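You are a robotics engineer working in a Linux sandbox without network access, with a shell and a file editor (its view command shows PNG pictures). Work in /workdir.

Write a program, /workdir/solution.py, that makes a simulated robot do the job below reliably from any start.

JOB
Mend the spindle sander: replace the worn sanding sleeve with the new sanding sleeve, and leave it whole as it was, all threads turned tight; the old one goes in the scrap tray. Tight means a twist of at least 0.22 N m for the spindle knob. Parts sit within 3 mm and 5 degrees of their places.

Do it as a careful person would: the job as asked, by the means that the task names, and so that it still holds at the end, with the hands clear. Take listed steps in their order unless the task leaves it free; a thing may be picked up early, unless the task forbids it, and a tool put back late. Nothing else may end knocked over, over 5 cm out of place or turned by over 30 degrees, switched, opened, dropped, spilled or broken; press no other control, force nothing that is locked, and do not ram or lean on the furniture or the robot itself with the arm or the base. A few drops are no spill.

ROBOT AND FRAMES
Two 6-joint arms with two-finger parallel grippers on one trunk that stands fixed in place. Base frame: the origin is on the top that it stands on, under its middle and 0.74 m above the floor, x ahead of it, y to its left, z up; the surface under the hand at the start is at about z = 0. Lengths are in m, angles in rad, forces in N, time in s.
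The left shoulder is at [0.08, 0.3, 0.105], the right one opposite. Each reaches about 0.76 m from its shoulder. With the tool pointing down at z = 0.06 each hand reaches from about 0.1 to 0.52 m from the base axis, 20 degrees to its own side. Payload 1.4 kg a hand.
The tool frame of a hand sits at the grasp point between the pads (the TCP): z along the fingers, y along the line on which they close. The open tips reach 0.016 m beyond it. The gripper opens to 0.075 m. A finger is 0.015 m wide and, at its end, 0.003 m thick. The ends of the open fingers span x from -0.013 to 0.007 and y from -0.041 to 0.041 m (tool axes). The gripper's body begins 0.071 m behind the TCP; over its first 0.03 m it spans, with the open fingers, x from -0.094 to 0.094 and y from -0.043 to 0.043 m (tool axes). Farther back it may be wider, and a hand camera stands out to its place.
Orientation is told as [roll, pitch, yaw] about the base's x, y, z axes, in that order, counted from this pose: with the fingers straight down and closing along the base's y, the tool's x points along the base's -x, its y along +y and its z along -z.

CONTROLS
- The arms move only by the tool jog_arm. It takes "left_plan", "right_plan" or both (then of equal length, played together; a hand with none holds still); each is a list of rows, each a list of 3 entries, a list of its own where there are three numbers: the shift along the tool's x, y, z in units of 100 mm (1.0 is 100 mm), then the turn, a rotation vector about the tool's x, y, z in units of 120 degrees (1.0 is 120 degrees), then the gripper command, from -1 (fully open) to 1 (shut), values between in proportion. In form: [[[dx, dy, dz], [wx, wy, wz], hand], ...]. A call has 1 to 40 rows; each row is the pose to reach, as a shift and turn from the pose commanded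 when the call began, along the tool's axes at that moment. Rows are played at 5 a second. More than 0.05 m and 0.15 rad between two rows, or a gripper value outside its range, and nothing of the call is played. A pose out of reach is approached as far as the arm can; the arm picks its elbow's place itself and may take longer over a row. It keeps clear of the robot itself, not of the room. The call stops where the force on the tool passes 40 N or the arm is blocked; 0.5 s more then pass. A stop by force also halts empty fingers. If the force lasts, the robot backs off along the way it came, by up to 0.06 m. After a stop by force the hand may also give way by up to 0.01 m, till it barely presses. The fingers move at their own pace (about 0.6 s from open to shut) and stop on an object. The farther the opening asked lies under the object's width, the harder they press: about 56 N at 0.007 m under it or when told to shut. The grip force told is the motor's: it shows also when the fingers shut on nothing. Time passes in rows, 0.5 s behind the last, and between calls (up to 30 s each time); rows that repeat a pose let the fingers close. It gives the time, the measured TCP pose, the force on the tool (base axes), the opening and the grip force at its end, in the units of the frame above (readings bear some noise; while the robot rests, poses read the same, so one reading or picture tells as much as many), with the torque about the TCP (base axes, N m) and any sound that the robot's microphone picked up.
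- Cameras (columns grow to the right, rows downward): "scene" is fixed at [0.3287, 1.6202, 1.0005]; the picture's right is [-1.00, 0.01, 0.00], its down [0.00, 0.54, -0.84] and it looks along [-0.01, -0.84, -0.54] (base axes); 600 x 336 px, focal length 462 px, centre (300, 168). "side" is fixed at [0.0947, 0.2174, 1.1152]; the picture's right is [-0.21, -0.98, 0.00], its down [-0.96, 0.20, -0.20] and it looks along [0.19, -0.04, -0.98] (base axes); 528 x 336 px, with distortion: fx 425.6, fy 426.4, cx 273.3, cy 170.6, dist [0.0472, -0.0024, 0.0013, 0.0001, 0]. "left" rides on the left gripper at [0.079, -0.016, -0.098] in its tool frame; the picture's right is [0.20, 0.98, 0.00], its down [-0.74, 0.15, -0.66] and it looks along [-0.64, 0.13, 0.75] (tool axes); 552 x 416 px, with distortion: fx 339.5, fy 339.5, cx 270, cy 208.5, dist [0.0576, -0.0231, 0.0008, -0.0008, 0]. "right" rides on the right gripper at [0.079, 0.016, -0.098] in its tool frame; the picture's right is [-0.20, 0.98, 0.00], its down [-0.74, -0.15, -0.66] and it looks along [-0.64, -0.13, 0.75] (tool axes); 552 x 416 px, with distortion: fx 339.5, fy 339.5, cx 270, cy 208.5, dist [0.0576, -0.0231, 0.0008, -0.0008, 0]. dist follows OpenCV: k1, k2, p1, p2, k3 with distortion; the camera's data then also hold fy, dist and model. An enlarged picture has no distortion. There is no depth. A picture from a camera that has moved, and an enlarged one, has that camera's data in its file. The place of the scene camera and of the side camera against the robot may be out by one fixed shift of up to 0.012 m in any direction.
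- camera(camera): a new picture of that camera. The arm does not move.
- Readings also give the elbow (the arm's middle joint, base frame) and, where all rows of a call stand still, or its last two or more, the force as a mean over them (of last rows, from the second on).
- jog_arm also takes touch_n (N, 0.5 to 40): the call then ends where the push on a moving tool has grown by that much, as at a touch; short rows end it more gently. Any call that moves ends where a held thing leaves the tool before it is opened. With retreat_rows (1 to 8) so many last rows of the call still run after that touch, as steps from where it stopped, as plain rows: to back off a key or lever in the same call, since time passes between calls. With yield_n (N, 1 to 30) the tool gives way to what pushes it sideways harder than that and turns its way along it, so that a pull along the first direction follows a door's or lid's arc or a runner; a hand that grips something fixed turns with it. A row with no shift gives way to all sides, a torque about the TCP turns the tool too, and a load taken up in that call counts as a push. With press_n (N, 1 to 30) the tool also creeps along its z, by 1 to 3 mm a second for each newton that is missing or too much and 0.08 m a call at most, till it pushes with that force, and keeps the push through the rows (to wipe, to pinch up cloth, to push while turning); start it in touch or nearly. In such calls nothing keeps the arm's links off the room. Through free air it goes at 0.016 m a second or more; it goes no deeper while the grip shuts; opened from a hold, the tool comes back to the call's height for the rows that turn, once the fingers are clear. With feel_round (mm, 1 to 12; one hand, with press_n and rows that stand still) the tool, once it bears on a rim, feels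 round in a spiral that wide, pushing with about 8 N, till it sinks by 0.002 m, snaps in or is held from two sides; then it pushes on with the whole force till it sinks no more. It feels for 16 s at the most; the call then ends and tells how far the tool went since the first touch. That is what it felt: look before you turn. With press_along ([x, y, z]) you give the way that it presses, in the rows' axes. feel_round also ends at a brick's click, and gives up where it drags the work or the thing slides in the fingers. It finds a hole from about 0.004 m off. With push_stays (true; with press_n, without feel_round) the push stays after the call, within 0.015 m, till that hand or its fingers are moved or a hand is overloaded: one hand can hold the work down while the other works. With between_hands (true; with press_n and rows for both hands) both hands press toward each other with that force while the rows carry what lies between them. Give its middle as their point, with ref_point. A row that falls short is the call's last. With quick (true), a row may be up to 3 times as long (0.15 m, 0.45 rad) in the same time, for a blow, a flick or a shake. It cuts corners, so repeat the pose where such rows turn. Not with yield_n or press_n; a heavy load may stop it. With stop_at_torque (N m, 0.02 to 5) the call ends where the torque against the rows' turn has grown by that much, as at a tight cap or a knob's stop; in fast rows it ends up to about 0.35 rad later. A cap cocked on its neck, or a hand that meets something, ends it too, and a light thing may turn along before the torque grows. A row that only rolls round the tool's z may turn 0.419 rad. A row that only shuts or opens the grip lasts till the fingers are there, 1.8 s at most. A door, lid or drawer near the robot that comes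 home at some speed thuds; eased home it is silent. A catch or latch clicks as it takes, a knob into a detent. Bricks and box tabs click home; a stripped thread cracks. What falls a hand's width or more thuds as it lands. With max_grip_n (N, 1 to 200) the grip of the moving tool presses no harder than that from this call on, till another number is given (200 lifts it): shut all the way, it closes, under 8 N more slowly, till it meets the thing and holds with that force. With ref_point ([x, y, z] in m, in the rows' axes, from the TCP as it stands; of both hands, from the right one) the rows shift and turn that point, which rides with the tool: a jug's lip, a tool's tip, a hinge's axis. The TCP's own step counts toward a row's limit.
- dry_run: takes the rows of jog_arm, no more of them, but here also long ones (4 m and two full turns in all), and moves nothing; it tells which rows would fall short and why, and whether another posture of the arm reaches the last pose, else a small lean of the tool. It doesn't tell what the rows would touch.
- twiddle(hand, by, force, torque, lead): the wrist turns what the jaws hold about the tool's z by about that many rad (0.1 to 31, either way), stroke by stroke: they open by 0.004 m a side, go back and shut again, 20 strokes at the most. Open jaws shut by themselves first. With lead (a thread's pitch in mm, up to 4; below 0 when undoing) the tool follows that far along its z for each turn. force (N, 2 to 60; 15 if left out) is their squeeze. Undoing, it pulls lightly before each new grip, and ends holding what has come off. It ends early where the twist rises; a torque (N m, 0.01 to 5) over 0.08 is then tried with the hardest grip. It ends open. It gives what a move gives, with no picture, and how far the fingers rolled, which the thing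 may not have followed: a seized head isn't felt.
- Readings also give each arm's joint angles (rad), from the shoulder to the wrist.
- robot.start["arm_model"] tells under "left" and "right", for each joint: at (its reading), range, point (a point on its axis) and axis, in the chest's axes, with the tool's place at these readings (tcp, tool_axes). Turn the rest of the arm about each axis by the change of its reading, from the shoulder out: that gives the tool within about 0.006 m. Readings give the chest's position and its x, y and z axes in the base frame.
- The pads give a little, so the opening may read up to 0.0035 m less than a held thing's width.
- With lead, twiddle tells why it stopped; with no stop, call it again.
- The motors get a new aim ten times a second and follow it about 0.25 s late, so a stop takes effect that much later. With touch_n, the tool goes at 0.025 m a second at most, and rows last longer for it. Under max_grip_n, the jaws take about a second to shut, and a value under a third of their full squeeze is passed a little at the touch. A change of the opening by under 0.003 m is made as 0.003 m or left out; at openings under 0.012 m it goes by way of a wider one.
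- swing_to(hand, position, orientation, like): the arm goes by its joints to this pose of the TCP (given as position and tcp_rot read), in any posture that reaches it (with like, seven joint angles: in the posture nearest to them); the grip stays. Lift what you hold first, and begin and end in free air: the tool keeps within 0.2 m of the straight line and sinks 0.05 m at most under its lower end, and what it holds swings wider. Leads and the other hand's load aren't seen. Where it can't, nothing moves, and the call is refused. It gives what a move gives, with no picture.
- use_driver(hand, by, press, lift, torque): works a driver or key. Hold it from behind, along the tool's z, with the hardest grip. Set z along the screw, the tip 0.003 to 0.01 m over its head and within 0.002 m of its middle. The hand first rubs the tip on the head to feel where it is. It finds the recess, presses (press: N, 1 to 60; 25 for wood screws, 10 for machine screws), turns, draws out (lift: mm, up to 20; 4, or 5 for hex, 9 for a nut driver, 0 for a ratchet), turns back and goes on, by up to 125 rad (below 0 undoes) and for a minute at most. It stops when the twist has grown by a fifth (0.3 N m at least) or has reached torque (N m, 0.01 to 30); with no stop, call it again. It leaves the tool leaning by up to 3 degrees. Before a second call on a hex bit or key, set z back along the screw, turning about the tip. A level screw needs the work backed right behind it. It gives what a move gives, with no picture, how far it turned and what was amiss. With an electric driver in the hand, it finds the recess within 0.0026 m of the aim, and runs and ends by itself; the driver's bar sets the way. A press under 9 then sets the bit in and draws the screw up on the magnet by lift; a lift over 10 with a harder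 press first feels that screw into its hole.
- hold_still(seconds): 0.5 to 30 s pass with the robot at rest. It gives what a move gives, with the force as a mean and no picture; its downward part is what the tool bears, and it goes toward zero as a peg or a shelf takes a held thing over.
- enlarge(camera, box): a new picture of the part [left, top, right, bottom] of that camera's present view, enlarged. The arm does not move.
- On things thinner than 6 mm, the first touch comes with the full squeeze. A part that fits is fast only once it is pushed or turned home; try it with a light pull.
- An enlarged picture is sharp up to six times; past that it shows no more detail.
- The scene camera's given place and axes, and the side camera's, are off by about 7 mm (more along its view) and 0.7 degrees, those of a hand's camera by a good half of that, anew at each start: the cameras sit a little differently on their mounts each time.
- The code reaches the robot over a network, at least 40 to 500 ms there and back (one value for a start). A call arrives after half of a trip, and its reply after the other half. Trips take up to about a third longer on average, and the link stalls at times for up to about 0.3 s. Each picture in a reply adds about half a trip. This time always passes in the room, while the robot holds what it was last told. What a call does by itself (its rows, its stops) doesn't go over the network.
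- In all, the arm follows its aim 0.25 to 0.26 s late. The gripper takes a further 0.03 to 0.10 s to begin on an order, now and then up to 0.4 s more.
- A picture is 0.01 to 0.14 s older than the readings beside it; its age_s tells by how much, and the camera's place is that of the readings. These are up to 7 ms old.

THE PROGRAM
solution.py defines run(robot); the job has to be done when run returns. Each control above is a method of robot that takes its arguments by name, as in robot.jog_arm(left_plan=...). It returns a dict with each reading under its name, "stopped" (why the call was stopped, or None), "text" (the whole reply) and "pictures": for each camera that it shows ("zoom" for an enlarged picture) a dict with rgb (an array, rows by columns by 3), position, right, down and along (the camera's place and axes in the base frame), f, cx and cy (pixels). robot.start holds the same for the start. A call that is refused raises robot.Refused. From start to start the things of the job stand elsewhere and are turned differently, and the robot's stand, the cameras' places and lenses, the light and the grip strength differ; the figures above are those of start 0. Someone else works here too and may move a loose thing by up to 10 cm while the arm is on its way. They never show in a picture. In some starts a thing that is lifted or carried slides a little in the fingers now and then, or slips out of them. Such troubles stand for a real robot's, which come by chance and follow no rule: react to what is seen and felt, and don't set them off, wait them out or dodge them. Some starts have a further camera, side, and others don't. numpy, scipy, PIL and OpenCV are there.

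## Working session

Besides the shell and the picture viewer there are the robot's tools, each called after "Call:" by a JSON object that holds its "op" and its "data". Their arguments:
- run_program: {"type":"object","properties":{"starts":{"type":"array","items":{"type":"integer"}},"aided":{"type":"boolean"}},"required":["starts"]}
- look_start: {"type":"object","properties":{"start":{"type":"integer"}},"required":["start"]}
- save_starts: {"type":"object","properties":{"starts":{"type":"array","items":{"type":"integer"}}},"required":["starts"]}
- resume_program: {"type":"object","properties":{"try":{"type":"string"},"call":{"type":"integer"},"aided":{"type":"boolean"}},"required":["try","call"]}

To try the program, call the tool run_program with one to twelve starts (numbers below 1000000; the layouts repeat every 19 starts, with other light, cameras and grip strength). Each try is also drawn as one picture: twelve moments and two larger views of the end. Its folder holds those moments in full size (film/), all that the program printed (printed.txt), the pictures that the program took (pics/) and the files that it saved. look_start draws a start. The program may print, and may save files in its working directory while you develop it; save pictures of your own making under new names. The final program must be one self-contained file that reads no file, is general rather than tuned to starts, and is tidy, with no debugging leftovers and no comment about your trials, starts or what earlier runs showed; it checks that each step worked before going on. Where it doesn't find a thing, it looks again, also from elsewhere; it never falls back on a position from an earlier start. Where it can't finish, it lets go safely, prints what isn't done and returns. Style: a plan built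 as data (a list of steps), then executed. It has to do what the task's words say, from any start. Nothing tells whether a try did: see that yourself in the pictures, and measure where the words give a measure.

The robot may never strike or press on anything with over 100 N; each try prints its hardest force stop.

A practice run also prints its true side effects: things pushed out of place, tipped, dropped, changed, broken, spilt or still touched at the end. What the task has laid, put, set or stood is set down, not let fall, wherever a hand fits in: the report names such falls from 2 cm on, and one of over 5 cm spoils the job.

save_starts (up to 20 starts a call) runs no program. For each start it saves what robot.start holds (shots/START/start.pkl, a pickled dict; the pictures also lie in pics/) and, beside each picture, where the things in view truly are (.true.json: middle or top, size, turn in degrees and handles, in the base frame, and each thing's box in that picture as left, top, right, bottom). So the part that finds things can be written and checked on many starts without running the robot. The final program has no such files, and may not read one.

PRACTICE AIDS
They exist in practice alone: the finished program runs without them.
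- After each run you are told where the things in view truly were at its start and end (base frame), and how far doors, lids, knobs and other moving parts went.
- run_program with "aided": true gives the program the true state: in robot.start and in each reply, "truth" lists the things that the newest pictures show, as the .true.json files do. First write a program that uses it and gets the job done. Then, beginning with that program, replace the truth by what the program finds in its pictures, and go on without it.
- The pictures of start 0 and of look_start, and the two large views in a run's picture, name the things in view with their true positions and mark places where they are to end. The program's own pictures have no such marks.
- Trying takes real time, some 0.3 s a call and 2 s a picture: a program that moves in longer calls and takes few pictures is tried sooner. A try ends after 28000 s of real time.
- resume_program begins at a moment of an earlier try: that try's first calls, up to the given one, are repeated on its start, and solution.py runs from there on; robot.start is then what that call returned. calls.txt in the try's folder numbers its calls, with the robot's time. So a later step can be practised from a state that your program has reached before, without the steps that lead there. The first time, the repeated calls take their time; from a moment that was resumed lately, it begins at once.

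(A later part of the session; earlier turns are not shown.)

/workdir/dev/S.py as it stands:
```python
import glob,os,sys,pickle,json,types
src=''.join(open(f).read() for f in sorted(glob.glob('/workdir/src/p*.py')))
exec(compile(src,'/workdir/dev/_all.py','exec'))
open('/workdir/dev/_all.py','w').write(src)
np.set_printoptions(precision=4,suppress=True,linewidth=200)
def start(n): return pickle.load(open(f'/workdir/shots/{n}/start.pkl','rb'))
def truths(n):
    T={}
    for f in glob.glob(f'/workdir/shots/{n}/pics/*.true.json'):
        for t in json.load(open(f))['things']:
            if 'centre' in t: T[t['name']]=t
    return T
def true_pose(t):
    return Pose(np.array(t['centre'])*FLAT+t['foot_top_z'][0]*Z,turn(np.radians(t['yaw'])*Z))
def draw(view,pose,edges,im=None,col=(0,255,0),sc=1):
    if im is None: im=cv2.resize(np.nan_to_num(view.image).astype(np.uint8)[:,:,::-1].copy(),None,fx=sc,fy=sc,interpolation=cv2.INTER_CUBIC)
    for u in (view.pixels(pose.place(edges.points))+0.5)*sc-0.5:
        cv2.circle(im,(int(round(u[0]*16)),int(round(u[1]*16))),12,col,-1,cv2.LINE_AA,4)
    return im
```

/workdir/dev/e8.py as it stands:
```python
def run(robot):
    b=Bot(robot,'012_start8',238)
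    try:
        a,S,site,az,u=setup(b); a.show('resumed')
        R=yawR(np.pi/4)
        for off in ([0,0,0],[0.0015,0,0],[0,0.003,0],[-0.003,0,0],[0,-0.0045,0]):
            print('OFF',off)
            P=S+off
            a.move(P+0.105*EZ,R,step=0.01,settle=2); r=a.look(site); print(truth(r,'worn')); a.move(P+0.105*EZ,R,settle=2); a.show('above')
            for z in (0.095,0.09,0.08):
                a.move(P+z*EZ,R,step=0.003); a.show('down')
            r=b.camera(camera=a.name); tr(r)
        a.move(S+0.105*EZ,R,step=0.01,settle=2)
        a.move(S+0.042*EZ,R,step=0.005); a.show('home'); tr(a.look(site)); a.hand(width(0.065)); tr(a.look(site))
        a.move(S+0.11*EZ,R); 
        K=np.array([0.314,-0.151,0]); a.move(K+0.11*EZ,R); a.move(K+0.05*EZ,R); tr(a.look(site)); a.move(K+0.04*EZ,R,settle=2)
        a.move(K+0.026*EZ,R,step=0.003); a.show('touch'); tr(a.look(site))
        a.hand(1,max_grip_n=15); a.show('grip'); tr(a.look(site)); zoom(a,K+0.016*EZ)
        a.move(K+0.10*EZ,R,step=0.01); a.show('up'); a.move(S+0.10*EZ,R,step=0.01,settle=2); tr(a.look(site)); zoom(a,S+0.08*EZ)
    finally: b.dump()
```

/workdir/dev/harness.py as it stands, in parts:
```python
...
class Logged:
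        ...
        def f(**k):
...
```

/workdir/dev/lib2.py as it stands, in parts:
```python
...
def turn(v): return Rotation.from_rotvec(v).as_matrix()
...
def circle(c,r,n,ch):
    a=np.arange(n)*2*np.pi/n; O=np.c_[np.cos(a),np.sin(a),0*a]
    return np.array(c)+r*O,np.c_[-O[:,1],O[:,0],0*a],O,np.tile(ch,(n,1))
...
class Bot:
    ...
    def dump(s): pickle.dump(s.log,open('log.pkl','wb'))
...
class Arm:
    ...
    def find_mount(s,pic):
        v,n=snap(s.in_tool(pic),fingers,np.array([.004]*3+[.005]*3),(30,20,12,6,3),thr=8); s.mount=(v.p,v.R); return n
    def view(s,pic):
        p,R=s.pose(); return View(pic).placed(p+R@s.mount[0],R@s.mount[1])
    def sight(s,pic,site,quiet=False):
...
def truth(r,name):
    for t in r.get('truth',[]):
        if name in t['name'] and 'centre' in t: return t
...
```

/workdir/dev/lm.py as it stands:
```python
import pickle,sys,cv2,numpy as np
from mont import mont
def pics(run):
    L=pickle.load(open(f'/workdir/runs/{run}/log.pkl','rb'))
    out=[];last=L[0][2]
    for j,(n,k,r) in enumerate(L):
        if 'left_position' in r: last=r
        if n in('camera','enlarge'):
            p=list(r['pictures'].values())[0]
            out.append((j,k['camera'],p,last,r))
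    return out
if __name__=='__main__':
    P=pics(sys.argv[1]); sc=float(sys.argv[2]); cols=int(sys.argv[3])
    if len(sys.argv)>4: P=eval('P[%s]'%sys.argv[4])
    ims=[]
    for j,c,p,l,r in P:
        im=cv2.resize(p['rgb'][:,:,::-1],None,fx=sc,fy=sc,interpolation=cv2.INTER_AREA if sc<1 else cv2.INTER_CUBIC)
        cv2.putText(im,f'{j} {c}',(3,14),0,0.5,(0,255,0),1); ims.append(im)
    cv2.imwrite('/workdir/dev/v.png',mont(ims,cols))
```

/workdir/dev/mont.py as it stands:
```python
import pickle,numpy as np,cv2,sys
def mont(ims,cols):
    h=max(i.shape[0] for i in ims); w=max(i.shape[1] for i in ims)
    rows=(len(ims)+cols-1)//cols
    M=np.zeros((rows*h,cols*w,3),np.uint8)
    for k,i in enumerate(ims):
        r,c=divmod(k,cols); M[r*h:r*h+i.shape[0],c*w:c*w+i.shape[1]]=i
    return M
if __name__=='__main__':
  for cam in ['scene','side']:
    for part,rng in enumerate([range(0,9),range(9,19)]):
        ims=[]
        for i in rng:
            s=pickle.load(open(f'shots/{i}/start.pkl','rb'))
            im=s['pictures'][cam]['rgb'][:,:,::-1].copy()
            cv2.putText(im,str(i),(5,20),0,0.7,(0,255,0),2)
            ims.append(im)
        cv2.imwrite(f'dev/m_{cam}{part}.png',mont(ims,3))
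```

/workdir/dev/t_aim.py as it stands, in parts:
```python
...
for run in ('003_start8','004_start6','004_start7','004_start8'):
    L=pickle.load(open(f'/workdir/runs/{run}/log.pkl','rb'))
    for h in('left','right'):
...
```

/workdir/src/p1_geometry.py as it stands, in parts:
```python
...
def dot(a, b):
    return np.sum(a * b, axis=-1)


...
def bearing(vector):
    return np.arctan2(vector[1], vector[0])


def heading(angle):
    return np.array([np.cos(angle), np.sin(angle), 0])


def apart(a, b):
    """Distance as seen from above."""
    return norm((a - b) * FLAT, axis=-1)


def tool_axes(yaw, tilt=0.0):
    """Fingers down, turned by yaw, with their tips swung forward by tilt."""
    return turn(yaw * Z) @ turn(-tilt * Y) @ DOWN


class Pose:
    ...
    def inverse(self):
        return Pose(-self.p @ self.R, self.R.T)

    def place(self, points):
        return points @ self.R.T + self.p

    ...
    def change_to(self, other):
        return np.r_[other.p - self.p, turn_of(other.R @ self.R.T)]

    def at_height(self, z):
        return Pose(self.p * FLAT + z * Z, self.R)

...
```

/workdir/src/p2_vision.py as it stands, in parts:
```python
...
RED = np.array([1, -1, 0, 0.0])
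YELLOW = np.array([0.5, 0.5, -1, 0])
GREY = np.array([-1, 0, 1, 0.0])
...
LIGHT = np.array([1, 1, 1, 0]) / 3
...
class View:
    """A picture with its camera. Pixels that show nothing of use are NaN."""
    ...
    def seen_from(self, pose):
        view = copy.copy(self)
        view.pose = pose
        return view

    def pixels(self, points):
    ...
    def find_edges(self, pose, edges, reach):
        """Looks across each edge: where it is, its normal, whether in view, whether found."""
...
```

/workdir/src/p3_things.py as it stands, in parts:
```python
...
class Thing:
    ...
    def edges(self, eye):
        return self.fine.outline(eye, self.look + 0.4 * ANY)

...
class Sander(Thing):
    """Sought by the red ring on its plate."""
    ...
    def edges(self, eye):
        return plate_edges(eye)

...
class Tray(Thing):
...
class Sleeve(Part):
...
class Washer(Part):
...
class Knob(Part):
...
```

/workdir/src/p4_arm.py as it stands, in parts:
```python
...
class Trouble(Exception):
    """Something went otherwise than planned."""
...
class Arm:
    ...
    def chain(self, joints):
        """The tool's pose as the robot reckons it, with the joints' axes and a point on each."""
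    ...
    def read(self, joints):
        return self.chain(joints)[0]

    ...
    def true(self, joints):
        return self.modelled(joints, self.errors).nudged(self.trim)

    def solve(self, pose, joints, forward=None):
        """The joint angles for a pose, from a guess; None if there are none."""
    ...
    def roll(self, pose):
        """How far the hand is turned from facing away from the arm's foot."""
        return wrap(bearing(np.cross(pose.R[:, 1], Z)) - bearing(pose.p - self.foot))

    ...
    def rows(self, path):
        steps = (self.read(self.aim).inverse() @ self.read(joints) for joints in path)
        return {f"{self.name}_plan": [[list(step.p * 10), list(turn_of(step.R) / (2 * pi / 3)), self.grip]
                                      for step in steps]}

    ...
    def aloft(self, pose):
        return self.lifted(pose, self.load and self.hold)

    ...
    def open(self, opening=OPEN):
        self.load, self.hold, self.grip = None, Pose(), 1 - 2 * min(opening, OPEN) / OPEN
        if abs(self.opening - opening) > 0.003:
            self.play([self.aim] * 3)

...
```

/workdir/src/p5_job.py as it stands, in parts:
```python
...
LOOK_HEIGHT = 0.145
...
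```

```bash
        self.bring(part, lambda: [self.tray.pose.p * FLAT + TRAY_FLOOR * Z], self.arms)

    def mount(self, part):
        self.bring(part, lambda: [self.spindle + part.seat * Z], [self.worker])

    # The thread

    def grip_knob(self, roll):
        """Closes on the knob on the spindle, between the lobes that bring the wrist nearest that roll."""
        arm, knob = self.worker, self.knob
        grip = knob.grip(*knob.holds[0])
        arm.open(0.06)
        if not self.on_spindle(arm.pose.p):
            self.go(arm, arm.facing(self.spindle, roll))
        arm.spin(roll - arm.roll(arm.aimed), self.spindle)
        fit = self.fit_on_spindle(knob, self.look(arm))
        if fit.share < knob.enough:
            raise Trouble("the knob is not seen on the spindle")
        poses = [Pose(self.spindle, fit.pose.upright().R @ turn(yaw * Z)).at_height(fit.pose.p[2])
                 for yaw in knob.grip_yaws]
        knob.pose = min((pose for pose in poses if abs(arm.roll(pose @ grip)) < 2),
                        key=lambda pose: abs(arm.roll(pose @ grip) - roll))
        tool = knob.pose @ grip
        arm.move(tool.at_height(arm.aimed.p[2]))
        if arm.lower(tool) > 0.003:
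            raise Trouble("the fingers did not get down to the knob")
        arm.settle(tool, 0.0012)
        arm.close_on(knob)
        return arm

    def stroke(self, arm, roll, **options):
        angle = roll - arm.roll(arm.aimed)
        return arm.spin(angle, self.spindle, PITCH * angle / (2 * pi), **options)

    def comes_off(self, arm):
        """Pulls lightly on the knob."""
        height, aimed = arm.pose.p[2], arm.aimed
        arm.move(aimed.at_height(height + 0.01), 0.004)
        if arm.pose.p[2] > height + 0.0055:
            return True
        arm.move(aimed.at_height(height))
        return False

    def unscrew(self):
        for _ in range(24):
            arm = self.grip_knob(-pi / 2)
            self.stroke(arm, pi / 2)
            if self.comes_off(arm):
                return self.lift(arm)
        raise Trouble("the knob does not come off")

    def engage(self, arm):
        """Gives the knob its first half turn; tells whether the thread took."""
        arm.ease(0.0025)
        self.stroke(arm, -pi / 2)
        if not self.comes_off(arm):
            return True
        self.stroke(arm, pi / 2)
        return False

    def tighten(self):
        for _ in range(24):
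            arm = self.grip_knob(pi / 2)
            if not self.stroke(arm, -pi / 2, stop_at_torque=0.15):
                continue
            while abs(arm.torque[2]) < TIGHT and arm.roll(arm.aimed) > -1.9:
                self.stroke(arm, arm.roll(arm.aimed) - 0.1)
            if abs(arm.torque[2]) >= TIGHT:
                self.release(arm)
                if abs(self.knob.pose.p[2] - Knob.tight) > 0.002:
                    raise Trouble("the knob jams before it is down")
                return
        raise Trouble("the knob does not get tight")

    def recover(self):
        """Leaves both hands empty, open and up, with whatever they held set down."""
        for arm in self.arms:
            arm.rise()
            arm.open()


E
cat > src/p6_plan.py <<'E'
# ------------------------------------------------------------------------------ the plan

def steps(job):
    return [
        ("find the sander", job.find_sander),
        ("calibrate the hands on its plate", job.calibrate),
        ("find the scrap tray", job.locate, job.tray),
        ("find the new sleeve", job.locate, job.new),
        ("unscrew the knob", job.unscrew),
        ("lay the knob aside", job.lay_aside, job.knob),
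        ("lay the washer aside", job.lay_aside, job.washer),
        ("put the worn sleeve in the scrap tray", job.scrap, job.worn),
        ("put the new sleeve on the drum", job.mount, job.new),
        ("put the washer back", job.mount, job.washer),
        ("put the knob back", job.mount, job.knob),
        ("tighten the knob", job.tighten),
        ("take the hands away", job.park),
    ]


def run(robot):
    job = Job(robot)
    for name, action, *things in steps(job):
        print(name)
        action(*things)
E
sed -i 's/^from itertools import product/from itertools import islice, product, takewhile/' src/p1_geometry.py
cat > dev/harness.py <<'E'


# ---- dev harness
import pickle, time as _time, traceback, sys as _sys
np.set_printoptions(precision=4, suppress=True, linewidth=220)
class Logged:
    def __init__(s, robot, replay=None, upto=0, live=True):
        s.r = robot; s.live = live
        s.Refused = robot.Refused if robot else RuntimeError
        s.old = pickle.load(open(f'/workdir/runs/{replay}/log.pkl', 'rb')) if replay else None
        s.upto = upto
        s.start = s.old[0][2] if s.old else robot.start
        if NOSIDE: s.start = dict(s.start, pictures={k: v for k, v in s.start['pictures'].items() if k != 'side'})
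        s.log = [('start', {}, s.start)]; s.truth = {}; s.keep(s.start); s.fits = []
    def keep(s, r):
        s.fresh = {t['name']: t for t in r.get('truth', []) if 'centre' in t}
        s.truth.update(s.fresh)
    def __getattr__(s, n):
        def f(**k):
            i = len(s.log)
            if s.old and i <= s.upto:
                on, ok, r = s.old[i]
                assert on == n, (i, on, n)
            else:
                if not s.live: raise SystemExit
                r = getattr(s.r, n)(**k)
            s.log.append((n, k, r))
            if n == 'camera': s.keep(r)
            if r.get('stopped'): print('      STOP', i, r['stopped'])
            for l in r['text'].split('\n'):
                if 'sound' in l or 'heard' in l: print('      SOUND', i, l)
            return r
        return f
NAMES = {'new sleeve': 'new sanding sleeve', 'worn sleeve': 'worn sanding sleeve', 'washer': 'spindle washer', 'knob': 'spindle knob', 'scrap tray': 'scrap tray'}
def instrument(bot):
    def N(): return len(bot.log) - 1
    J = {}
    def after(cls, name, show):
        f = getattr(cls, name)
        def g(*a, **k):
            r = f(*a, **k); show(r, *a); return r
        setattr(cls, name, g)
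    def before(cls, name, show):
        f = getattr(cls, name)
        def g(*a, **k):
            show(*a); return f(*a, **k)
        setattr(cls, name, g)
    def mm(v): return np.round(np.asarray(v) * 1e3, 1)
    def site():
        t = [t for t in bot.start.get('truth', []) if t['name'] in ('spindle knob', 'spindle washer', 'worn sanding sleeve')]
        if not t or J['job'].sander.pose is None: return None
        T = Pose(np.array(t[0]['centre']) * FLAT, turn(np.radians(t[0]['yaw'] + 90) * Z))
        return J['job'].sander.pose @ T.inverse()
    def err(thing, pose):
        t = bot.fresh.get(NAMES.get(thing.name)); W = site()
        if not t or not W or pose is None: return ''
        c = pose.place(getattr(thing, 'height', 0.04) / 2 * Z)
        return f"err {mm(c - W.place(np.array(t['centre'])))} truetilt {t['tilt']} z {t['foot_top_z']}"
    def showfit(tag, thing, f, pose=None):
        pose = pose or f.pose
        if pose is not None: print(f'   [{N()}] {tag} {thing.name} share {f.share:.2f} n {f.count} at {mm(pose.p)} tilt {np.degrees(np.arccos(min(1, abs(pose.R[2, 2])))):.1f} {err(thing, pose)}')
        else: print(f'   [{N()}] {tag} {thing.name} nothing')
    after(Job, '__init__', lambda r, j, *a: J.update(job=j))
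    def rec(r, thing, view, *a):
        bot.fits.append((N(), thing.name, view.pose.p, view.pose.R, r.pose.p, r.pose.R, r.share, r.count))
    after(Thing, 'fit', rec)
    after(Job, 'search', lambda f, j, th, *a: showfit('search', th, f))
    after(Job, 'fit_on_spindle', lambda f, j, th, *a: showfit('spindle', th, f))
    def hold(r, j, arm):
        b = max([f for f in bot.fits if f[0] == N()], key=lambda f: f[6])
        showfit(f'hold {mm(arm.hold.p)}', arm.load, Fit(arm.pose @ arm.hold, b[7], b[6]))
    after(Job, 'measure_hold', hold)
    def learn(arm, pose):
        c = arm.pose.change_to(pose); print(f'   [{N()}] sight {arm.name} n {J.get("n")} {mm(c[:3])} {np.degrees(c[3:]).round(2)}')
    before(Arm, 'learn', learn)
    after(View, 'snap', lambda f, v, model, *a: J.update(n=f.count))
    after(Arm, 'lower', lambda r, a, *k: print(f'   [{N()}] lower left {r*1e3:.1f} lag {mm(a.pose.p - a.aimed.p)} miss {mm(a.miss(k[0]))}'))
    after(Arm, 'close_on', lambda r, a, p: print(f'   [{N()}] closed {a.name} on {p.name} {a.opening}'))
    after(Arm, 'settle', lambda r, a, p, *k: VERBOSE and print(f'   [{N()}] settled {mm(a.miss(p))}'))
    after(Job, 'stroke', lambda r, j, a, *k: print(f'   [{N()}] stroke roll {a.roll(a.pose):.2f} torque {a.torque[2]} z {a.pose.p[2]:.4f} w {a.opening}'))
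    after(Job, 'comes_off', lambda r, j, a: print(f'   [{N()}] comes off {r}'))
    def plan(r, j, part, *a):
        if r: arm, start, grip, end = r[:4]; print(f'   [{N()}] plan {part.name} {arm.name} grip {mm(grip.p)} tilt {np.degrees(np.arccos(-grip.R[2,2])):.0f} from {mm(start.p)} roll {arm.roll(start @ grip):.2f} to {mm(end.p)} roll {arm.roll(end @ grip):.2f}')
        else: print(f'   [{N()}] plan {part.name}: none')
    after(Job, 'plan', plan)
_run = run
def run(robot):
    bot = Logged(robot, REPLAY, UPTO, robot is not None); instrument(bot); t0 = _time.process_time()
    try: _run(bot)
    except Exception: traceback.print_exc(file=_sys.stdout)
    finally:
        print('calls', len(bot.log), 'pictures', sum(e[0] == 'camera' for e in bot.log), 'cpu', round(_time.process_time() - t0))
        if robot is not None: pickle.dump(bot.log, open('log.pkl', 'wb')); pickle.dump(bot.fits, open('fits.pkl', 'wb'))
    return bot
E
cat > mk.sh <<'E'
#!/bin/bash
# usage: mk.sh [final | REPLAY UPTO]
cd /workdir
if [ "$1" = final ]; then cat src/p*.py > solution.py; exit; fi
cat src/p*.py dev/harness.py > solution.py
if [ -n "$1" ]; then echo "REPLAY, UPTO = '$1', $2" >> solution.py; else echo "REPLAY, UPTO = None, 0" >> solution.py; fi
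echo "NOSIDE, VERBOSE = ${NOSIDE:-False}, ${VERBOSE:-False}" >> solution.py
E
chmod +x mk.sh; ./mk.sh; python -c "import solution"; python -m pyflakes solution.py 2>&1 | head
```

```text
python3.13: No module named pyflakes
```

Call:
{"op": "run_program", "data": {"starts": [1], "aided": true}}

```text
start 1: the program ran to its end; ended at 22 s after 11 calls; force stops 0; side effects: none; picture: runs/018_start1/film.png
truly, at the start (base frame, m): new sanding sleeve middle [0.363, -0.229, 0.025], turned 152.0 degrees; spindle washer middle [0.27, -0.035, 0.061], turned -90.0 degrees; spindle knob middle [0.27, -0.035, 0.077], turned -90.0 degrees; worn sanding sleeve middle [0.27, -0.035, 0.033], turned -90.0 degrees; scrap tray top [0.354, 0.269, 0.004], turned -108.0 degrees; scrap tray middle [0.354, 0.269, 0.02], turned -108.0 degrees; wide sanding sleeve middle [0.36, -0.375, 0.025], turned -90.0 degrees; maple shelf bracket middle [0.698, 0.383, 0.01], turned -82.0 degrees; cherry shelf bracket middle [0.694, -0.465, 0.01], turned -104.0 degrees; spindle sander leaflet middle [0.669, -0.039, 0.133], turned -84.0 degrees
truly, at the end (base frame, m): new sanding sleeve middle [0.363, -0.229, 0.025], turned 152.0 degrees; spindle washer middle [0.27, -0.035, 0.061], turned -90.0 degrees; spindle knob middle [0.27, -0.035, 0.077], turned -90.0 degrees; worn sanding sleeve middle [0.27, -0.035, 0.033], turned -90.0 degrees; scrap tray top [0.354, 0.269, 0.004], turned -108.0 degrees; wide sanding sleeve middle [0.36, -0.375, 0.025], turned -90.0 degrees; scrap tray middle [0.354, 0.269, 0.02], turned -108.0 degrees
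find the sander
   [5] search sander share 0.30 n 86 at [ 917.2 -423.2   -3.6] tilt 3.4 
   [5] search sander share 0.95 n 268 at [270.1 -24.6  -1.7] tilt 0.7 
   [8] search sander share 0.88 n 173 at [266.4 -36.3  -1.4] tilt 1.7 
calibrate the hands on its plate
   [11] search sander share 0.92 n 212 at [269.8 -56.5   8. ] tilt 3.9 
   [11] sight left n 12 [ 1.7 12.1  0.8] [ 3.37  1.86 -0.28]
Traceback (most recent call last):
  File "solution.py", line 1248, in run
    try: _run(bot)
         ~~~~^^^^^
  File "solution.py", line 1159, in run
    action(*things)
    ~~~~~~^^^^^^^^^
  File "solution.py", line 887, in calibrate
    self.go(arm, arm.facing(arm.foot + (distance - back) * away + LOOK_HEIGHT * Z, roll, tilt))
    ~~~~~~~^^^^^^^^^^^^^^^^^^^^^^^^^^^^^^^^^^^^^^^^^^^^^^^^^^^^^^^^^^^^^^^^^^^^^^^^^^^^^^^^^^^^
  File "solution.py", line 907, in go
    arm.travel(pose)
    ~~~~~~~~~~^^^^^^
  File "solution.py", line 688, in travel
    raise Trouble(f"the {self.name} arm does not reach")
<run_path>.Trouble: the left arm does not reach
calls 12 pictures 4 cpu 3
```

```bash
cd /workdir; cat > dev/ed.py <<'E'
def ed(f,*pairs):
    p='/workdir/src/'+f if not f.startswith('/') else f
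    import glob
    p=glob.glob(p+'*')[0]; s=open(p).read()
    for pr in pairs:
        if len(pr)==2:
            assert s.count(pr[0])==1,(s.count(pr[0]),pr[0]); s=s.replace(*pr)
        else:
            a=s.index(pr[0]); b=s.index(pr[1],a); s=s[:a]+pr[2]+s[b:]
    open(p,'w').write(s)
E
cd dev; python - <<'E'
from ed import ed
ed('p1',('from scipy.spatial','from scipy.optimize import lsq_linear\nfrom scipy.spatial'),('islice, product, takewhile','islice, product'))
ed('p4',('    def solve(','    def roll(','''    def solve(self, pose, joints, forward=None, margin=0.04):
        """From a guess, the joint angles that come nearest to a pose, above all to its position."""
        low, high = self.limits.T + [[margin], [-margin]]
        joints, weights = np.clip(joints, low, high), np.repeat([1, 0.03], 3)
        for _ in range(15):
            tool, axes, points = self.chain(joints)
            J = np.c_[np.cross(axes, tool.p - points), axes] * weights
            miss = (forward or self.true)(joints).change_to(pose) * weights
            step = lsq_linear(J.T, miss, np.clip([low - joints, high - joints], -0.4, 0.4), "bvls").x
            joints = joints + step
            if norm(step) < 2e-4:
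                break
        return joints

    def posture(self, pose):
        return self.solve(pose, np.array([bearing(pose.p - self.foot), 0.3, 1.6, 1.2, pi / 2, -self.roll(pose)]))

    def meets(self, joints, pose, lean=0.15):
        miss = self.true(joints).change_to(pose)
        return norm(miss[:3]) < 0.003 and norm(miss[3:]) < lean

    def reaches(self, *poses):
        """Whether it can go through these poses, the last one exactly, and keep clear of its own body."""
        stops = [self.aim]
        for pose in poses:
            stops.append(self.posture(pose))
            if not self.meets(stops[-1], pose, 0.01 if pose is poses[-1] else 0.06):
                return False
        path = np.concatenate([np.linspace(a, b, 6)[1:] for a, b in zip(stops, stops[1:])])
        return "fall short" not in self.robot.dry_run(**self.rows(path))["text"]

'''),
("np.array(angles)[self.JOINTS], self.read)","np.array(angles)[self.JOINTS], self.read, -0.1)"),
('''        if any(joints is None for joints in path):
            raise Trouble(f"the {self.name} arm does not reach")
''',''),
('''            path.append(None if path[-1] is None else self.solve(pose, path[-1]))
''','''            path.append(self.solve(pose, path[-1]))
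            if not self.meets(path[-1], pose):
                raise Trouble(f"the {self.name} arm does not reach")
'''),
('''        start, end = self.aim, self.posture(self.aloft(pose), 0)
        if end is None:
            raise Trouble(f"the {self.name} arm does not reach")
''','''        start, end = self.aim, self.posture(self.aloft(pose))
'''),
('''
    def keeps_clear(self, postures):
        """Whether the robot would go through these postures without meeting its own body."""
        stops = [self.aim] + postures
        path = np.concatenate([np.linspace(a, b, 6)[1:] for a, b in zip(stops, stops[1:])])
        return "fall short" not in self.robot.dry_run(**self.rows(path))["text"]
''',''))
ed('p5',('''            pose = Pose(place - back * heading(yaw), tool_axes(yaw)).at_height(LOOK_HEIGHT)
            posture = arm.posture(pose) if 0.15 < apart(pose.p, arm.foot) < 0.33 and pose.p[0] > 0.1 else None
            if posture is not None and arm.keeps_clear([posture]):
''','''            pose = Pose(place - back * heading(yaw), tool_axes(yaw, 0.1)).at_height(LOOK_HEIGHT)
            if 0.15 < apart(pose.p, arm.foot) < 0.33 and pose.p[0] > 0.1 and arm.reaches(pose):
'''),
('''            postures = list(takewhile(lambda joints: joints is not None, map(arm.posture, (hover, tool))))
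            if len(postures) == 2 and arm.keeps_clear(postures):
''','''            if arm.reaches(hover, tool):
'''))
E
cd ..; ./mk.sh
```

```text
(no output)
```

Call:
{"op": "run_program", "data": {"starts": [1], "aided": true}}

```text
start 1: the program ran to its end; ended at 69 s after 42 calls; force stops 0; side effects: none; picture: runs/019_start1/film.png
truly, at the start (base frame, m): new sanding sleeve middle [0.363, -0.229, 0.025], turned 152.0 degrees; spindle washer middle [0.27, -0.035, 0.061], turned -90.0 degrees; spindle knob middle [0.27, -0.035, 0.077], turned -90.0 degrees; worn sanding sleeve middle [0.27, -0.035, 0.033], turned -90.0 degrees; scrap tray top [0.354, 0.269, 0.004], turned -108.0 degrees; scrap tray middle [0.354, 0.269, 0.02], turned -108.0 degrees; wide sanding sleeve middle [0.36, -0.375, 0.025], turned -90.0 degrees; maple shelf bracket middle [0.698, 0.383, 0.01], turned -82.0 degrees; cherry shelf bracket middle [0.694, -0.465, 0.01], turned -104.0 degrees; spindle sander leaflet middle [0.669, -0.039, 0.133], turned -84.0 degrees
truly, at the end (base frame, m): new sanding sleeve middle [0.363, -0.229, 0.025], turned 152.0 degrees; spindle washer middle [0.27, -0.035, 0.061], turned -90.0 degrees; spindle knob middle [0.27, -0.035, 0.077], turned -90.0 degrees; worn sanding sleeve middle [0.27, -0.035, 0.033], turned -90.0 degrees; scrap tray top [0.354, 0.269, 0.004], turned -108.0 degrees; scrap tray middle [0.354, 0.269, 0.02], turned -108.0 degrees; wide sanding sleeve middle [0.36, -0.375, 0.025], turned -90.0 degrees; spindle sander leaflet middle [0.669, -0.039, 0.133], turned -84.0 degrees
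find the sander
   [5] search sander share 0.31 n 87 at [ 974.  -386.1   -5.3] tilt 4.0 
   [5] search sander share 0.95 n 268 at [270.1 -24.6  -1.7] tilt 0.7 
   [8] search sander share 0.89 n 182 at [266.9 -36.5  -1.3] tilt 1.8 
calibrate the hands on its plate
   [11] search sander share 0.92 n 212 at [269.4 -56.7   8.1] tilt 3.9 
   [11] sight left n 18 [ 2.3 11.8  0.7] [ 3.45  1.78 -0.17]
   [13] sight left n 199 [0.8 0.6 0.6] [ 0.   -0.07 -0.18]
   [15] sight left n 208 [-1.6  0.3 -2.1] [ 0.18 -0.06 -0.21]
   [17] sight left n 216 [-0.1 -0.7  0.7] [-0.09 -0.05  0.01]
   [20] search sander share 0.88 n 174 at [266.  -36.3  -1.3] tilt 1.9 
   [20] sight right n 16 [-3.9  0.   0.1] [-0.11 -1.9   0.  ]
   [22] sight right n 186 [-0.7  0.7 -0.2] [-0.03 -0.09  0.26]
   [24] sight right n 185 [-0.2 -0.5 -0.4] [-0.02  0.19  0.23]
   [26] sight right n 184 [-0.2  0.9  0.5] [ 0.05 -0.22 -0.17]
find the scrap tray
   [29] search scrap tray share 0.56 n 61 at [367.1 257.4   0.4] tilt 0.2 err [ 21.  -11.3   0.4] truetilt 0 z [0.0, 0.04]
   [29] search scrap tray share 0.76 n 82 at [356.4 279.1   0.9] tilt 0.2 err [10.4 10.3  0.9] truetilt 0 z [0.0, 0.04]
   [32] search scrap tray share 0.89 n 85 at [343.3 270.5   2.3] tilt 1.4 err [-2.4  1.4  2.3] truetilt 0 z [0.0, 0.04]
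find the new sleeve
   [35] search new sleeve share 0.28 n 40 at [ 992.5 -376.7   -0.2] tilt 0.1 err [ 629.5 -147.7    0.3] truetilt 0 z [0.0, 0.051]
   [35] search new sleeve share 0.82 n 117 at [ 361.  -219.    -0.2] tilt 0.2 err [-2.  10.1  0.3] truetilt 0 z [0.0, 0.051]
   [38] search new sleeve share 0.74 n 105 at [ 358.6 -229.6   -1. ] tilt 0.5 err [-4.4 -0.3 -0.5] truetilt 0 z [0.0, 0.051]
unscrew the knob
   [42] sight right n 128 [ 2.7 -1.7  0.6] [ 0.21 -0.03 -0.27]
   [42] spindle knob share 0.43 n 28 at [267.5 -37.3  58. ] tilt 0.0 err [ 0.6 -0.7 -5. ] truetilt 0 z [0.063, 0.091]
Traceback (most recent call last):
  File "solution.py", line 1250, in run
    try: _run(bot)
         ~~~~^^^^^
  File "solution.py", line 1161, in run
    action(*things)
    ~~~~~~^^^^^^^^^
  File "solution.py", line 1101, in unscrew
    arm = self.grip_knob(-pi / 2)
  File "solution.py", line 1073, in grip_knob
    raise Trouble("the knob is not seen on the spindle")
<run_path>.Trouble: the knob is not seen on the spindle
calls 43 pictures 18 cpu 8
```

```bash
cd /workdir; cat > dev/ov.py <<'E'
from S import *
from mont import mont
TH={'sander':Sander('s',RED,None),'scrap tray':Tray('t',YELLOW,None),'new sleeve':Sleeve('n',RED,None),'worn sleeve':Sleeve('w',-LIGHT,None),'washer':Washer('w',GREY,None),'knob':Knob('k',-LIGHT,None)}
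def load(run):
    L=pickle.load(open(f'/workdir/runs/{run}/log.pkl','rb')); F=pickle.load(open(f'/workdir/runs/{run}/fits.pkl','rb'))
    best={}
    for f in F:
        k=(f[0],f[1],tuple(f[2].round(3)))
        if k not in best or f[6]>best[k][6]: best[k]=f
    out=[]
    for f in best.values():
        n=f[0]
        if L[n][0]!='camera' or L[n][1]['camera'] not in('left','right'): continue
        pic=list(L[n][2]['pictures'].values())[0]
        out.append((n,f[1],View(pic).seen_from(Pose(f[2],f[3])),Pose(f[4],f[5]),f[6]))
    return out
def crop(v,P,th,size=400,half=None,gamma=0.7):
    e=th.edges(P.inverse().place(v.pose.p)); u=v.pixels(P.place(e.points)); c=(u.max(0)+u.min(0))/2; h=half or (u.max(0)-u.min(0)).max()*0.7
    sc=size/2/h; M=np.array([[sc,0,size/2-sc*c[0]],[0,sc,size/2-sc*c[1]]])
    im=cv2.warpAffine((255*(np.nan_to_num(v.image)/255)**gamma).astype(np.uint8)[:,:,::-1].copy(),M,(size,size),flags=cv2.INTER_CUBIC)
    at,nr,vis,fo=v.find_edges(P,e,3); good=fo&(abs(dot(at-u,nr))<3/3.5)
    for q,g in zip(u@M[:,:2].T+M[:,2],good): cv2.circle(im,(int(q[0]*16),int(q[1]*16)),18,(0,255,0) if g else (255,0,255),-1,cv2.LINE_AA,4)
    return im
if __name__=='__main__':
    ims=[]; size=int(sys.argv[3]) if len(sys.argv)>3 else 400
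    for run in sys.argv[1].split(','):
      for n,name,v,P,share in load(run):
        if not eval(sys.argv[2]): continue
        im=crop(v,P,TH[name],size); cv2.putText(im,f'{n} {name} {share:.2f}',(3,14),0,0.5,(0,255,255),1); ims.append(im)
    cv2.imwrite('/workdir/dev/v.png',mont(ims,min(len(ims),1800//size)))
E
cd dev; python ov.py 019_start1 "n>30" 600
```

```text
(no output)
```

View /workdir/dev/v.png

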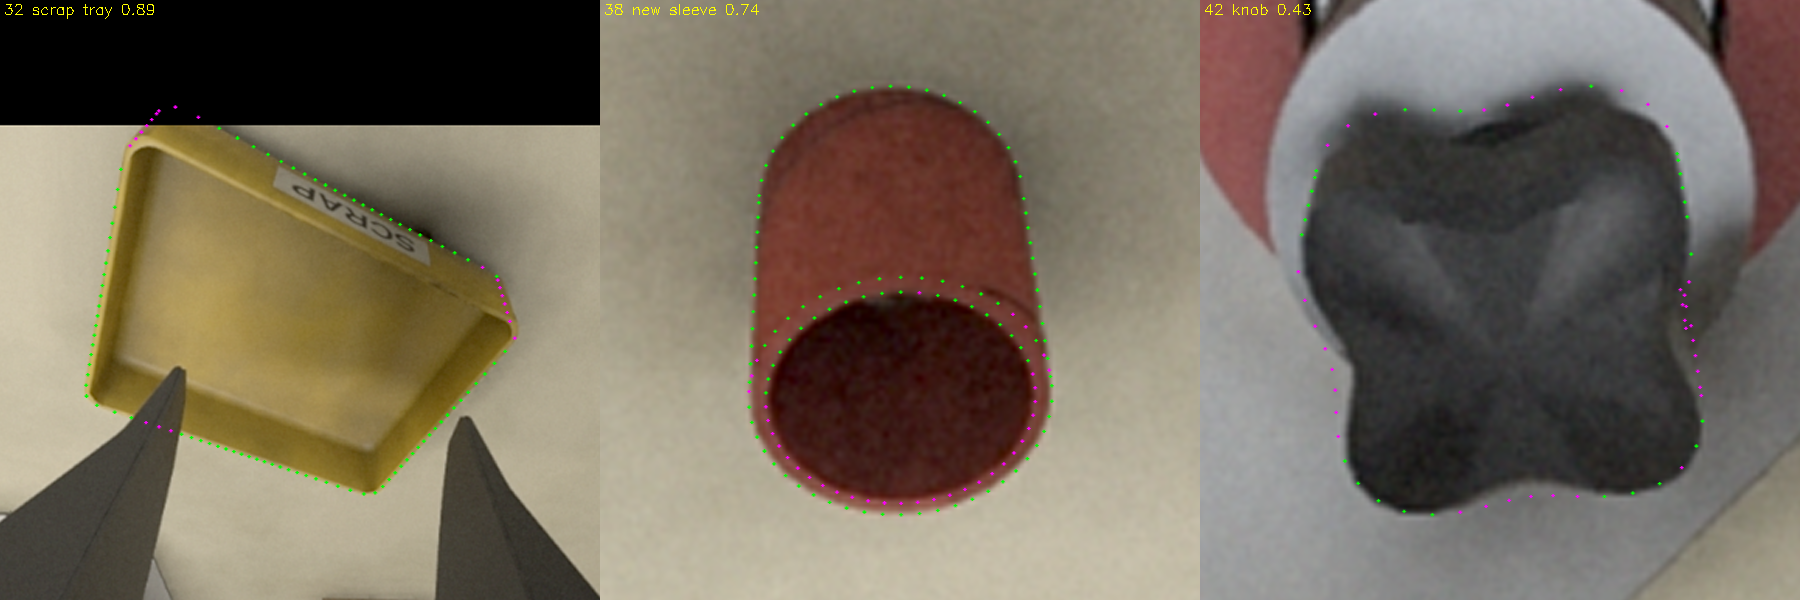

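```bash
cd /workdir/dev; cat > t_zoom.py <<'E'
from lm import *
P=[p for p in pics('012_start8') if p[0]>154 and p[2].get('dist') is None or (p[0]>154 and not np.any(p[2].get('dist',[0])))]
print([p[0] for p in P])
ims=[]
for j,c,p,l,r in P[:6]:
    im=(255*(p['rgb'][:,:,::-1]/255)**0.6).astype(np.uint8); cv2.putText(im,f'{j}',(3,14),0,0.5,(0,255,0),1); ims.append(im)
cv2.imwrite('v.png',mont(ims,3))
E
python t_zoom.py
```

```text
[166, 176, 180, 184, 190, 195, 212, 216, 225, 238]
```

View /workdir/dev/v.png

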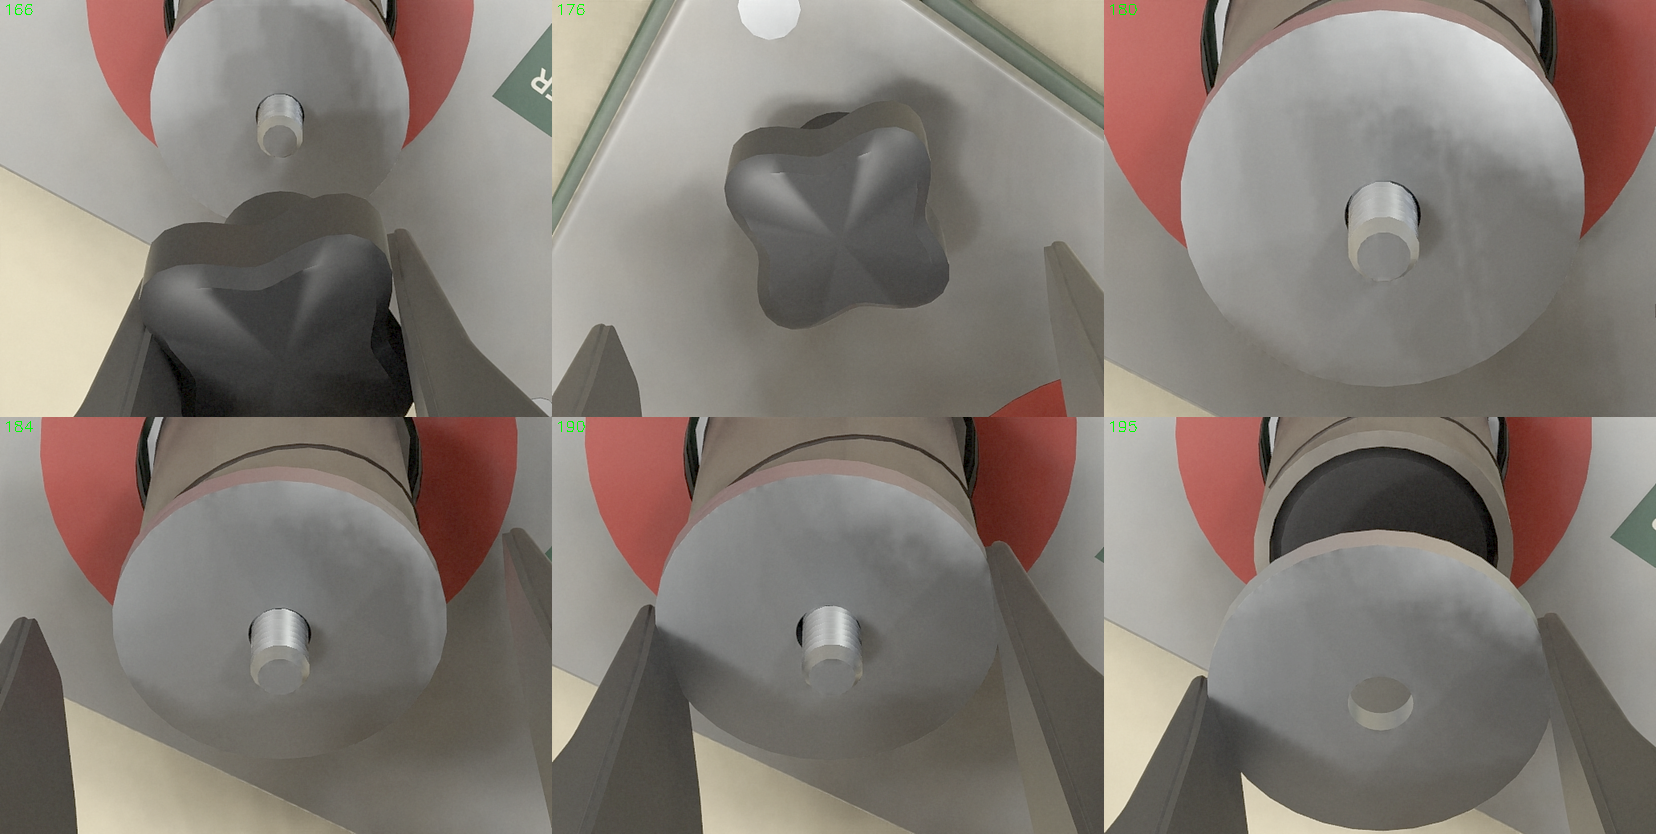

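```bash
cd /workdir/dev; cat > dump_views.py <<'E'
from lib2 import *
import lib2
out=[]
for run,lo in (('016_start8',0),):
    L=pickle.load(open(f'/workdir/runs/{run}/log.pkl','rb'))
    class R: Refused=RuntimeError; start=L[0][2]
    b=Bot(R); s=b.start; t=truth(s,'spindle knob'); S=np.array(t['centre'])*[1,1,0]; site=(S,turn(EZ*np.radians(t['yaw']+90)))
    a=Arm(b,'right',s); a.find_mount(s['pictures']['right'])
    for j,(n,k,r) in enumerate(L):
        if 'left_position' in r: b.last=r
        if n=='camera':
            pic=r['pictures']['right']; a.sight(pic,site,quiet=True); v=a.view(pic); p,Q=a.pose()
            out.append(dict(n=j,pic=pic,cam=(v.p+[0,0,0.001],v.R),tool=(p+[0,0,0.001],Q),w=b.last['right_gripper_width'],truth={t['name']:t for t in r['truth'] if 'centre' in t}))
pickle.dump(out,open('views.pkl','wb'))
for o in out: print(o['n'],o['tool'][0],o['w'],[(k[-6:],t['centre'],t['tilt']) for k,t in o['truth'].items() if k in('spindle knob','spindle washer','worn sanding sleeve')])
E
python dump_views.py | awk 'NR%3==0' | cut -c1-220
```

```text
no sight 67
3 [ 0.2229 -0.0822  0.1432] 0.0749 [('washer', [0.27, -0.035, 0.061], 0), ('e knob', [0.27, -0.035, 0.077], 0), ('sleeve', [0.27, -0.035, 0.033], 0)]
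9 [ 0.2219 -0.0953  0.1502] 0.0749 [('washer', [0.27, -0.035, 0.061], 0), ('e knob', [0.27, -0.035, 0.077], 0), ('sleeve', [0.27, -0.035, 0.033], 0)]
21 [ 0.2705 -0.0358  0.0849] 0.0314 [('washer', [0.27, -0.035, 0.061], 0), ('e knob', [0.27, -0.035, 0.077], 0), ('sleeve', [0.27, -0.035, 0.033], 0)]
34 [ 0.2707 -0.0342  0.0856] 0.0601 [('washer', [0.27, -0.035, 0.061], 0), ('e knob', [0.27, -0.035, 0.078], 0), ('sleeve', [0.27, -0.035, 0.033], 0)]
50 [ 0.2695 -0.0344  0.0887] 0.0314 [('washer', [0.27, -0.035, 0.061], 0), ('e knob', [0.27, -0.035, 0.079], 0), ('sleeve', [0.27, -0.035, 0.033], 0)]
64 [ 0.2716 -0.0329  0.0875] 0.0601 [('washer', [0.27, -0.035, 0.061], 0), ('e knob', [0.27, -0.035, 0.08], 0), ('sleeve', [0.27, -0.035, 0.033], 0)]
80 [ 0.2692 -0.0342  0.0916] 0.0314 [('washer', [0.27, -0.035, 0.061], 0), ('e knob', [0.27, -0.035, 0.081], 0), ('sleeve', [0.27, -0.035, 0.033], 0)]
94 [ 0.2704 -0.0325  0.0917] 0.0601 [('washer', [0.27, -0.035, 0.061], 0), ('e knob', [0.27, -0.035, 0.082], 0), ('sleeve', [0.27, -0.035, 0.033], 0)]
110 [ 0.2694 -0.0343  0.0923] 0.0314 [('washer', [0.27, -0.035, 0.061], 0), ('e knob', [0.27, -0.035, 0.083], 0), ('sleeve', [0.27, -0.035, 0.033], 0)]
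124 [ 0.2716 -0.0334  0.0912] 0.0601 [('washer', [0.27, -0.035, 0.061], 0), ('e knob', [0.27, -0.035, 0.084], 0), ('sleeve', [0.27, -0.035, 0.033], 0)]
140 [ 0.2698 -0.034   0.0952] 0.0314 [('washer', [0.27, -0.035, 0.061], 0), ('e knob', [0.27, -0.035, 0.085], 1), ('sleeve', [0.27, -0.035, 0.033], 0)]
154 [ 0.2693 -0.0324  0.0937] 0.0601 [('washer', [0.27, -0.035, 0.061], 0), ('e knob', [0.27, -0.035, 0.084], 0), ('sleeve', [0.27, -0.035, 0.033], 0)]
165 [ 0.2702 -0.0343  0.1333] 0.0314 [('washer', [0.27, -0.035, 0.061], 0), ('e knob', [0.27, -0.034, 0.121], 0), ('sleeve', [0.27, -0.035, 0.033], 0)]
175 [ 0.2336 -0.1358  0.0787] 0.0601 [('washer', [0.27, -0.035, 0.061], 0), ('e knob', [0.232, -0.135, 0.028], 0), ('sleeve', [0.27, -0.035, 0.033], 0)]
189 [ 0.2706 -0.0351  0.0727] 0.0452 [('washer', [0.27, -0.035, 0.061], 0), ('e knob', [0.232, -0.135, 0.028], 0), ('sleeve', [0.27, -0.035, 0.033], 0)]
199 [ 0.2984 -0.1365  0.0414] 0.0139 [('washer', [0.299, -0.136, 0.016], 0), ('e knob', [0.232, -0.135, 0.028], 0), ('sleeve', [0.27, -0.035, 0.033], 0)]
205 [ 0.3024 -0.1346  0.0336] 0.0 [('washer', [0.299, -0.136, 0.016], 0), ('e knob', [0.232, -0.135, 0.028], 0), ('sleeve', [0.27, -0.035, 0.033], 0)]
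211 [ 0.3018 -0.1351  0.0573] 0.065 [('washer', [0.314, -0.151, 0.016], 0), ('e knob', [0.232, -0.135, 0.028], 0), ('sleeve', [0.27, -0.035, 0.033], 0)]
224 [ 0.27   -0.0344  0.0494] 0.0416 [('washer', [0.314, -0.151, 0.016], 0), ('e knob', [0.232, -0.135, 0.028], 0), ('sleeve', [0.27, -0.035, 0.034], 0)]
231 [ 0.2707 -0.0347  0.068 ] 0.0416 [('washer', [0.314, -0.151, 0.016], 0), ('e knob', [0.232, -0.135, 0.028], 0), ('sleeve', [0.27, -0.035, 0.052], 0)]
237 [ 0.2707 -0.0346  0.1298] 0.0416 [('washer', [0.314, -0.151, 0.016], 0), ('e knob', [0.232, -0.135, 0.028], 0), ('sleeve', [0.27, -0.035, 0.114], 0)]
253 [ 0.2708 -0.0345  0.1064] 0.0416 [('washer', [0.305, -0.135, 0.016], 0), ('e knob', [0.232, -0.135, 0.028], 0), ('sleeve', [0.271, -0.035, 0.089], 0)]
271 [ 0.2703 -0.0326  0.1003] 0.0416 [('washer', [0.305, -0.135, 0.016], 0), ('e knob', [0.232, -0.135, 0.028], 0), ('sleeve', [0.27, -0.033, 0.084], 2)]
286 [ 0.2697 -0.0382  0.1045] 0.0416 [('washer', [0.305, -0.135, 0.016], 0), ('e knob', [0.232, -0.135, 0.028], 0), ('sleeve', [0.27, -0.038, 0.088], 0)]
300 [ 0.2699 -0.0351  0.0473] 0.0653 [('washer', [0.305, -0.135, 0.016], 0), ('e knob', [0.232, -0.135, 0.028], 0), ('sleeve', [0.27, -0.034, 0.033], 0)]
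310 [ 0.3067 -0.1339  0.0307] 0.0653 [('washer', [0.305, -0.135, 0.016], 0), ('e knob', [0.232, -0.135, 0.028], 0), ('sleeve', [0.27, -0.034, 0.033], 0)]
323 [ 0.2706 -0.0366  0.0922] 0.0449 [('washer', [0.272, -0.036, 0.078], 1), ('e knob', [0.232, -0.135, 0.028], 0), ('sleeve', [0.27, -0.034, 0.033], 0)]
333 [ 0.27   -0.0337  0.0939] 0.0449 [('washer', [0.271, -0.033, 0.08], 0), ('e knob', [0.232, -0.135, 0.028], 0), ('sleeve', [0.27, -0.034, 0.033], 0)]
343 [ 0.2664 -0.0354  0.0942] 0.0449 [('washer', [0.267, -0.034, 0.08], 1), ('e knob', [0.232, -0.135, 0.028], 0), ('sleeve', [0.27, -0.034, 0.033], 0)]
353 [ 0.2689 -0.0358  0.0945] 0.0449 [('washer', [0.27, -0.035, 0.081], 0), ('e knob', [0.232, -0.135, 0.028], 0), ('sleeve', [0.27, -0.034, 0.033], 0)]
361 [ 0.2697 -0.0367  0.0746] 0.0449 [('washer', [0.271, -0.035, 0.061], 1), ('e knob', [0.232, -0.135, 0.028], 0), ('sleeve', [0.27, -0.034, 0.033], 0)]
368 [ 0.2288 -0.1351  0.0634] 0.0647 [('washer', [0.271, -0.035, 0.061], 0), ('e knob', [0.232, -0.135, 0.028], 0), ('sleeve', [0.27, -0.034, 0.033], 0)]
381 [ 0.2704 -0.0335  0.1028] 0.0314 [('washer', [0.271, -0.035, 0.061], 0), ('e knob', [0.272, -0.035, 0.094], 1), ('sleeve', [0.27, -0.034, 0.033], 0)]
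390 [ 0.2681 -0.0302  0.1033] 0.0314 [('washer', [0.271, -0.035, 0.061], 0), ('e knob', [0.27, -0.031, 0.094], 1), ('sleeve', [0.27, -0.034, 0.033], 0)]
400 [ 0.2681 -0.0328  0.1034] 0.0314 [('washer', [0.271, -0.035, 0.061], 0), ('e knob', [0.27, -0.034, 0.095], 0), ('sleeve', [0.27, -0.034, 0.033], 0)]
408 [ 0.2714 -0.036   0.0922] 0.0314 [('washer', [0.271, -0.035, 0.061], 0), ('e knob', [0.27, -0.035, 0.084], 0), ('sleeve', [0.27, -0.034, 0.033], 0)]
419 [ 0.2703 -0.0349  0.0932] 0.031 [('washer', [0.271, -0.035, 0.061], 0), ('e knob', [0.27, -0.035, 0.083], 0), ('sleeve', [0.27, -0.034, 0.033], 0)]
430 [ 0.2696 -0.0344  0.0919] 0.031 [('washer', [0.271, -0.035, 0.061], 0), ('e knob', [0.27, -0.035, 0.082], 0), ('sleeve', [0.27, -0.034, 0.033], 0)]
441 [ 0.2717 -0.0367  0.0907] 0.0601 [('washer', [0.271, -0.035, 0.061], 0), ('e knob', [0.27, -0.035, 0.082], 0), ('sleeve', [0.27, -0.034, 0.033], 0)]
454 [ 0.2703 -0.0349  0.0895] 0.031 [('washer', [0.271, -0.035, 0.061], 0), ('e knob', [0.27, -0.035, 0.08], 0), ('sleeve', [0.27, -0.034, 0.033], 0)]
465 [ 0.2724 -0.0355  0.0896] 0.0601 [('washer', [0.271, -0.035, 0.061], 0), ('e knob', [0.27, -0.035, 0.08], 0), ('sleeve', [0.27, -0.034, 0.033], 0)]
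478 [ 0.2704 -0.0351  0.0881] 0.031 [('washer', [0.271, -0.035, 0.061], 0), ('e knob', [0.27, -0.035, 0.079], 0), ('sleeve', [0.27, -0.034, 0.033], 0)]
489 [ 0.2722 -0.0353  0.0875] 0.0601 [('washer', [0.271, -0.035, 0.061], 0), ('e knob', [0.27, -0.035, 0.078], 0), ('sleeve', [0.27, -0.034, 0.033], 0)]
548 [ 0.2696 -0.0345  0.0871] 0.031 [('washer', [0.271, -0.035, 0.061], 0), ('e knob', [0.27, -0.035, 0.077], 0), ('sleeve', [0.27, -0.034, 0.033], 0)]
564 [ 0.2699 -0.0345  0.086 ] 0.031 [('washer', [0.271, -0.035, 0.061], 0), ('e knob', [0.27, -0.035, 0.077], 0), ('sleeve', [0.27, -0.034, 0.033], 0)]
572 [ 0.2707 -0.0342  0.0879] 0.0601 [('washer', [0.271, -0.035, 0.06], 0), ('e knob', [0.27, -0.035, 0.076], 0), ('sleeve', [0.27, -0.034, 0.033], 0)]
```

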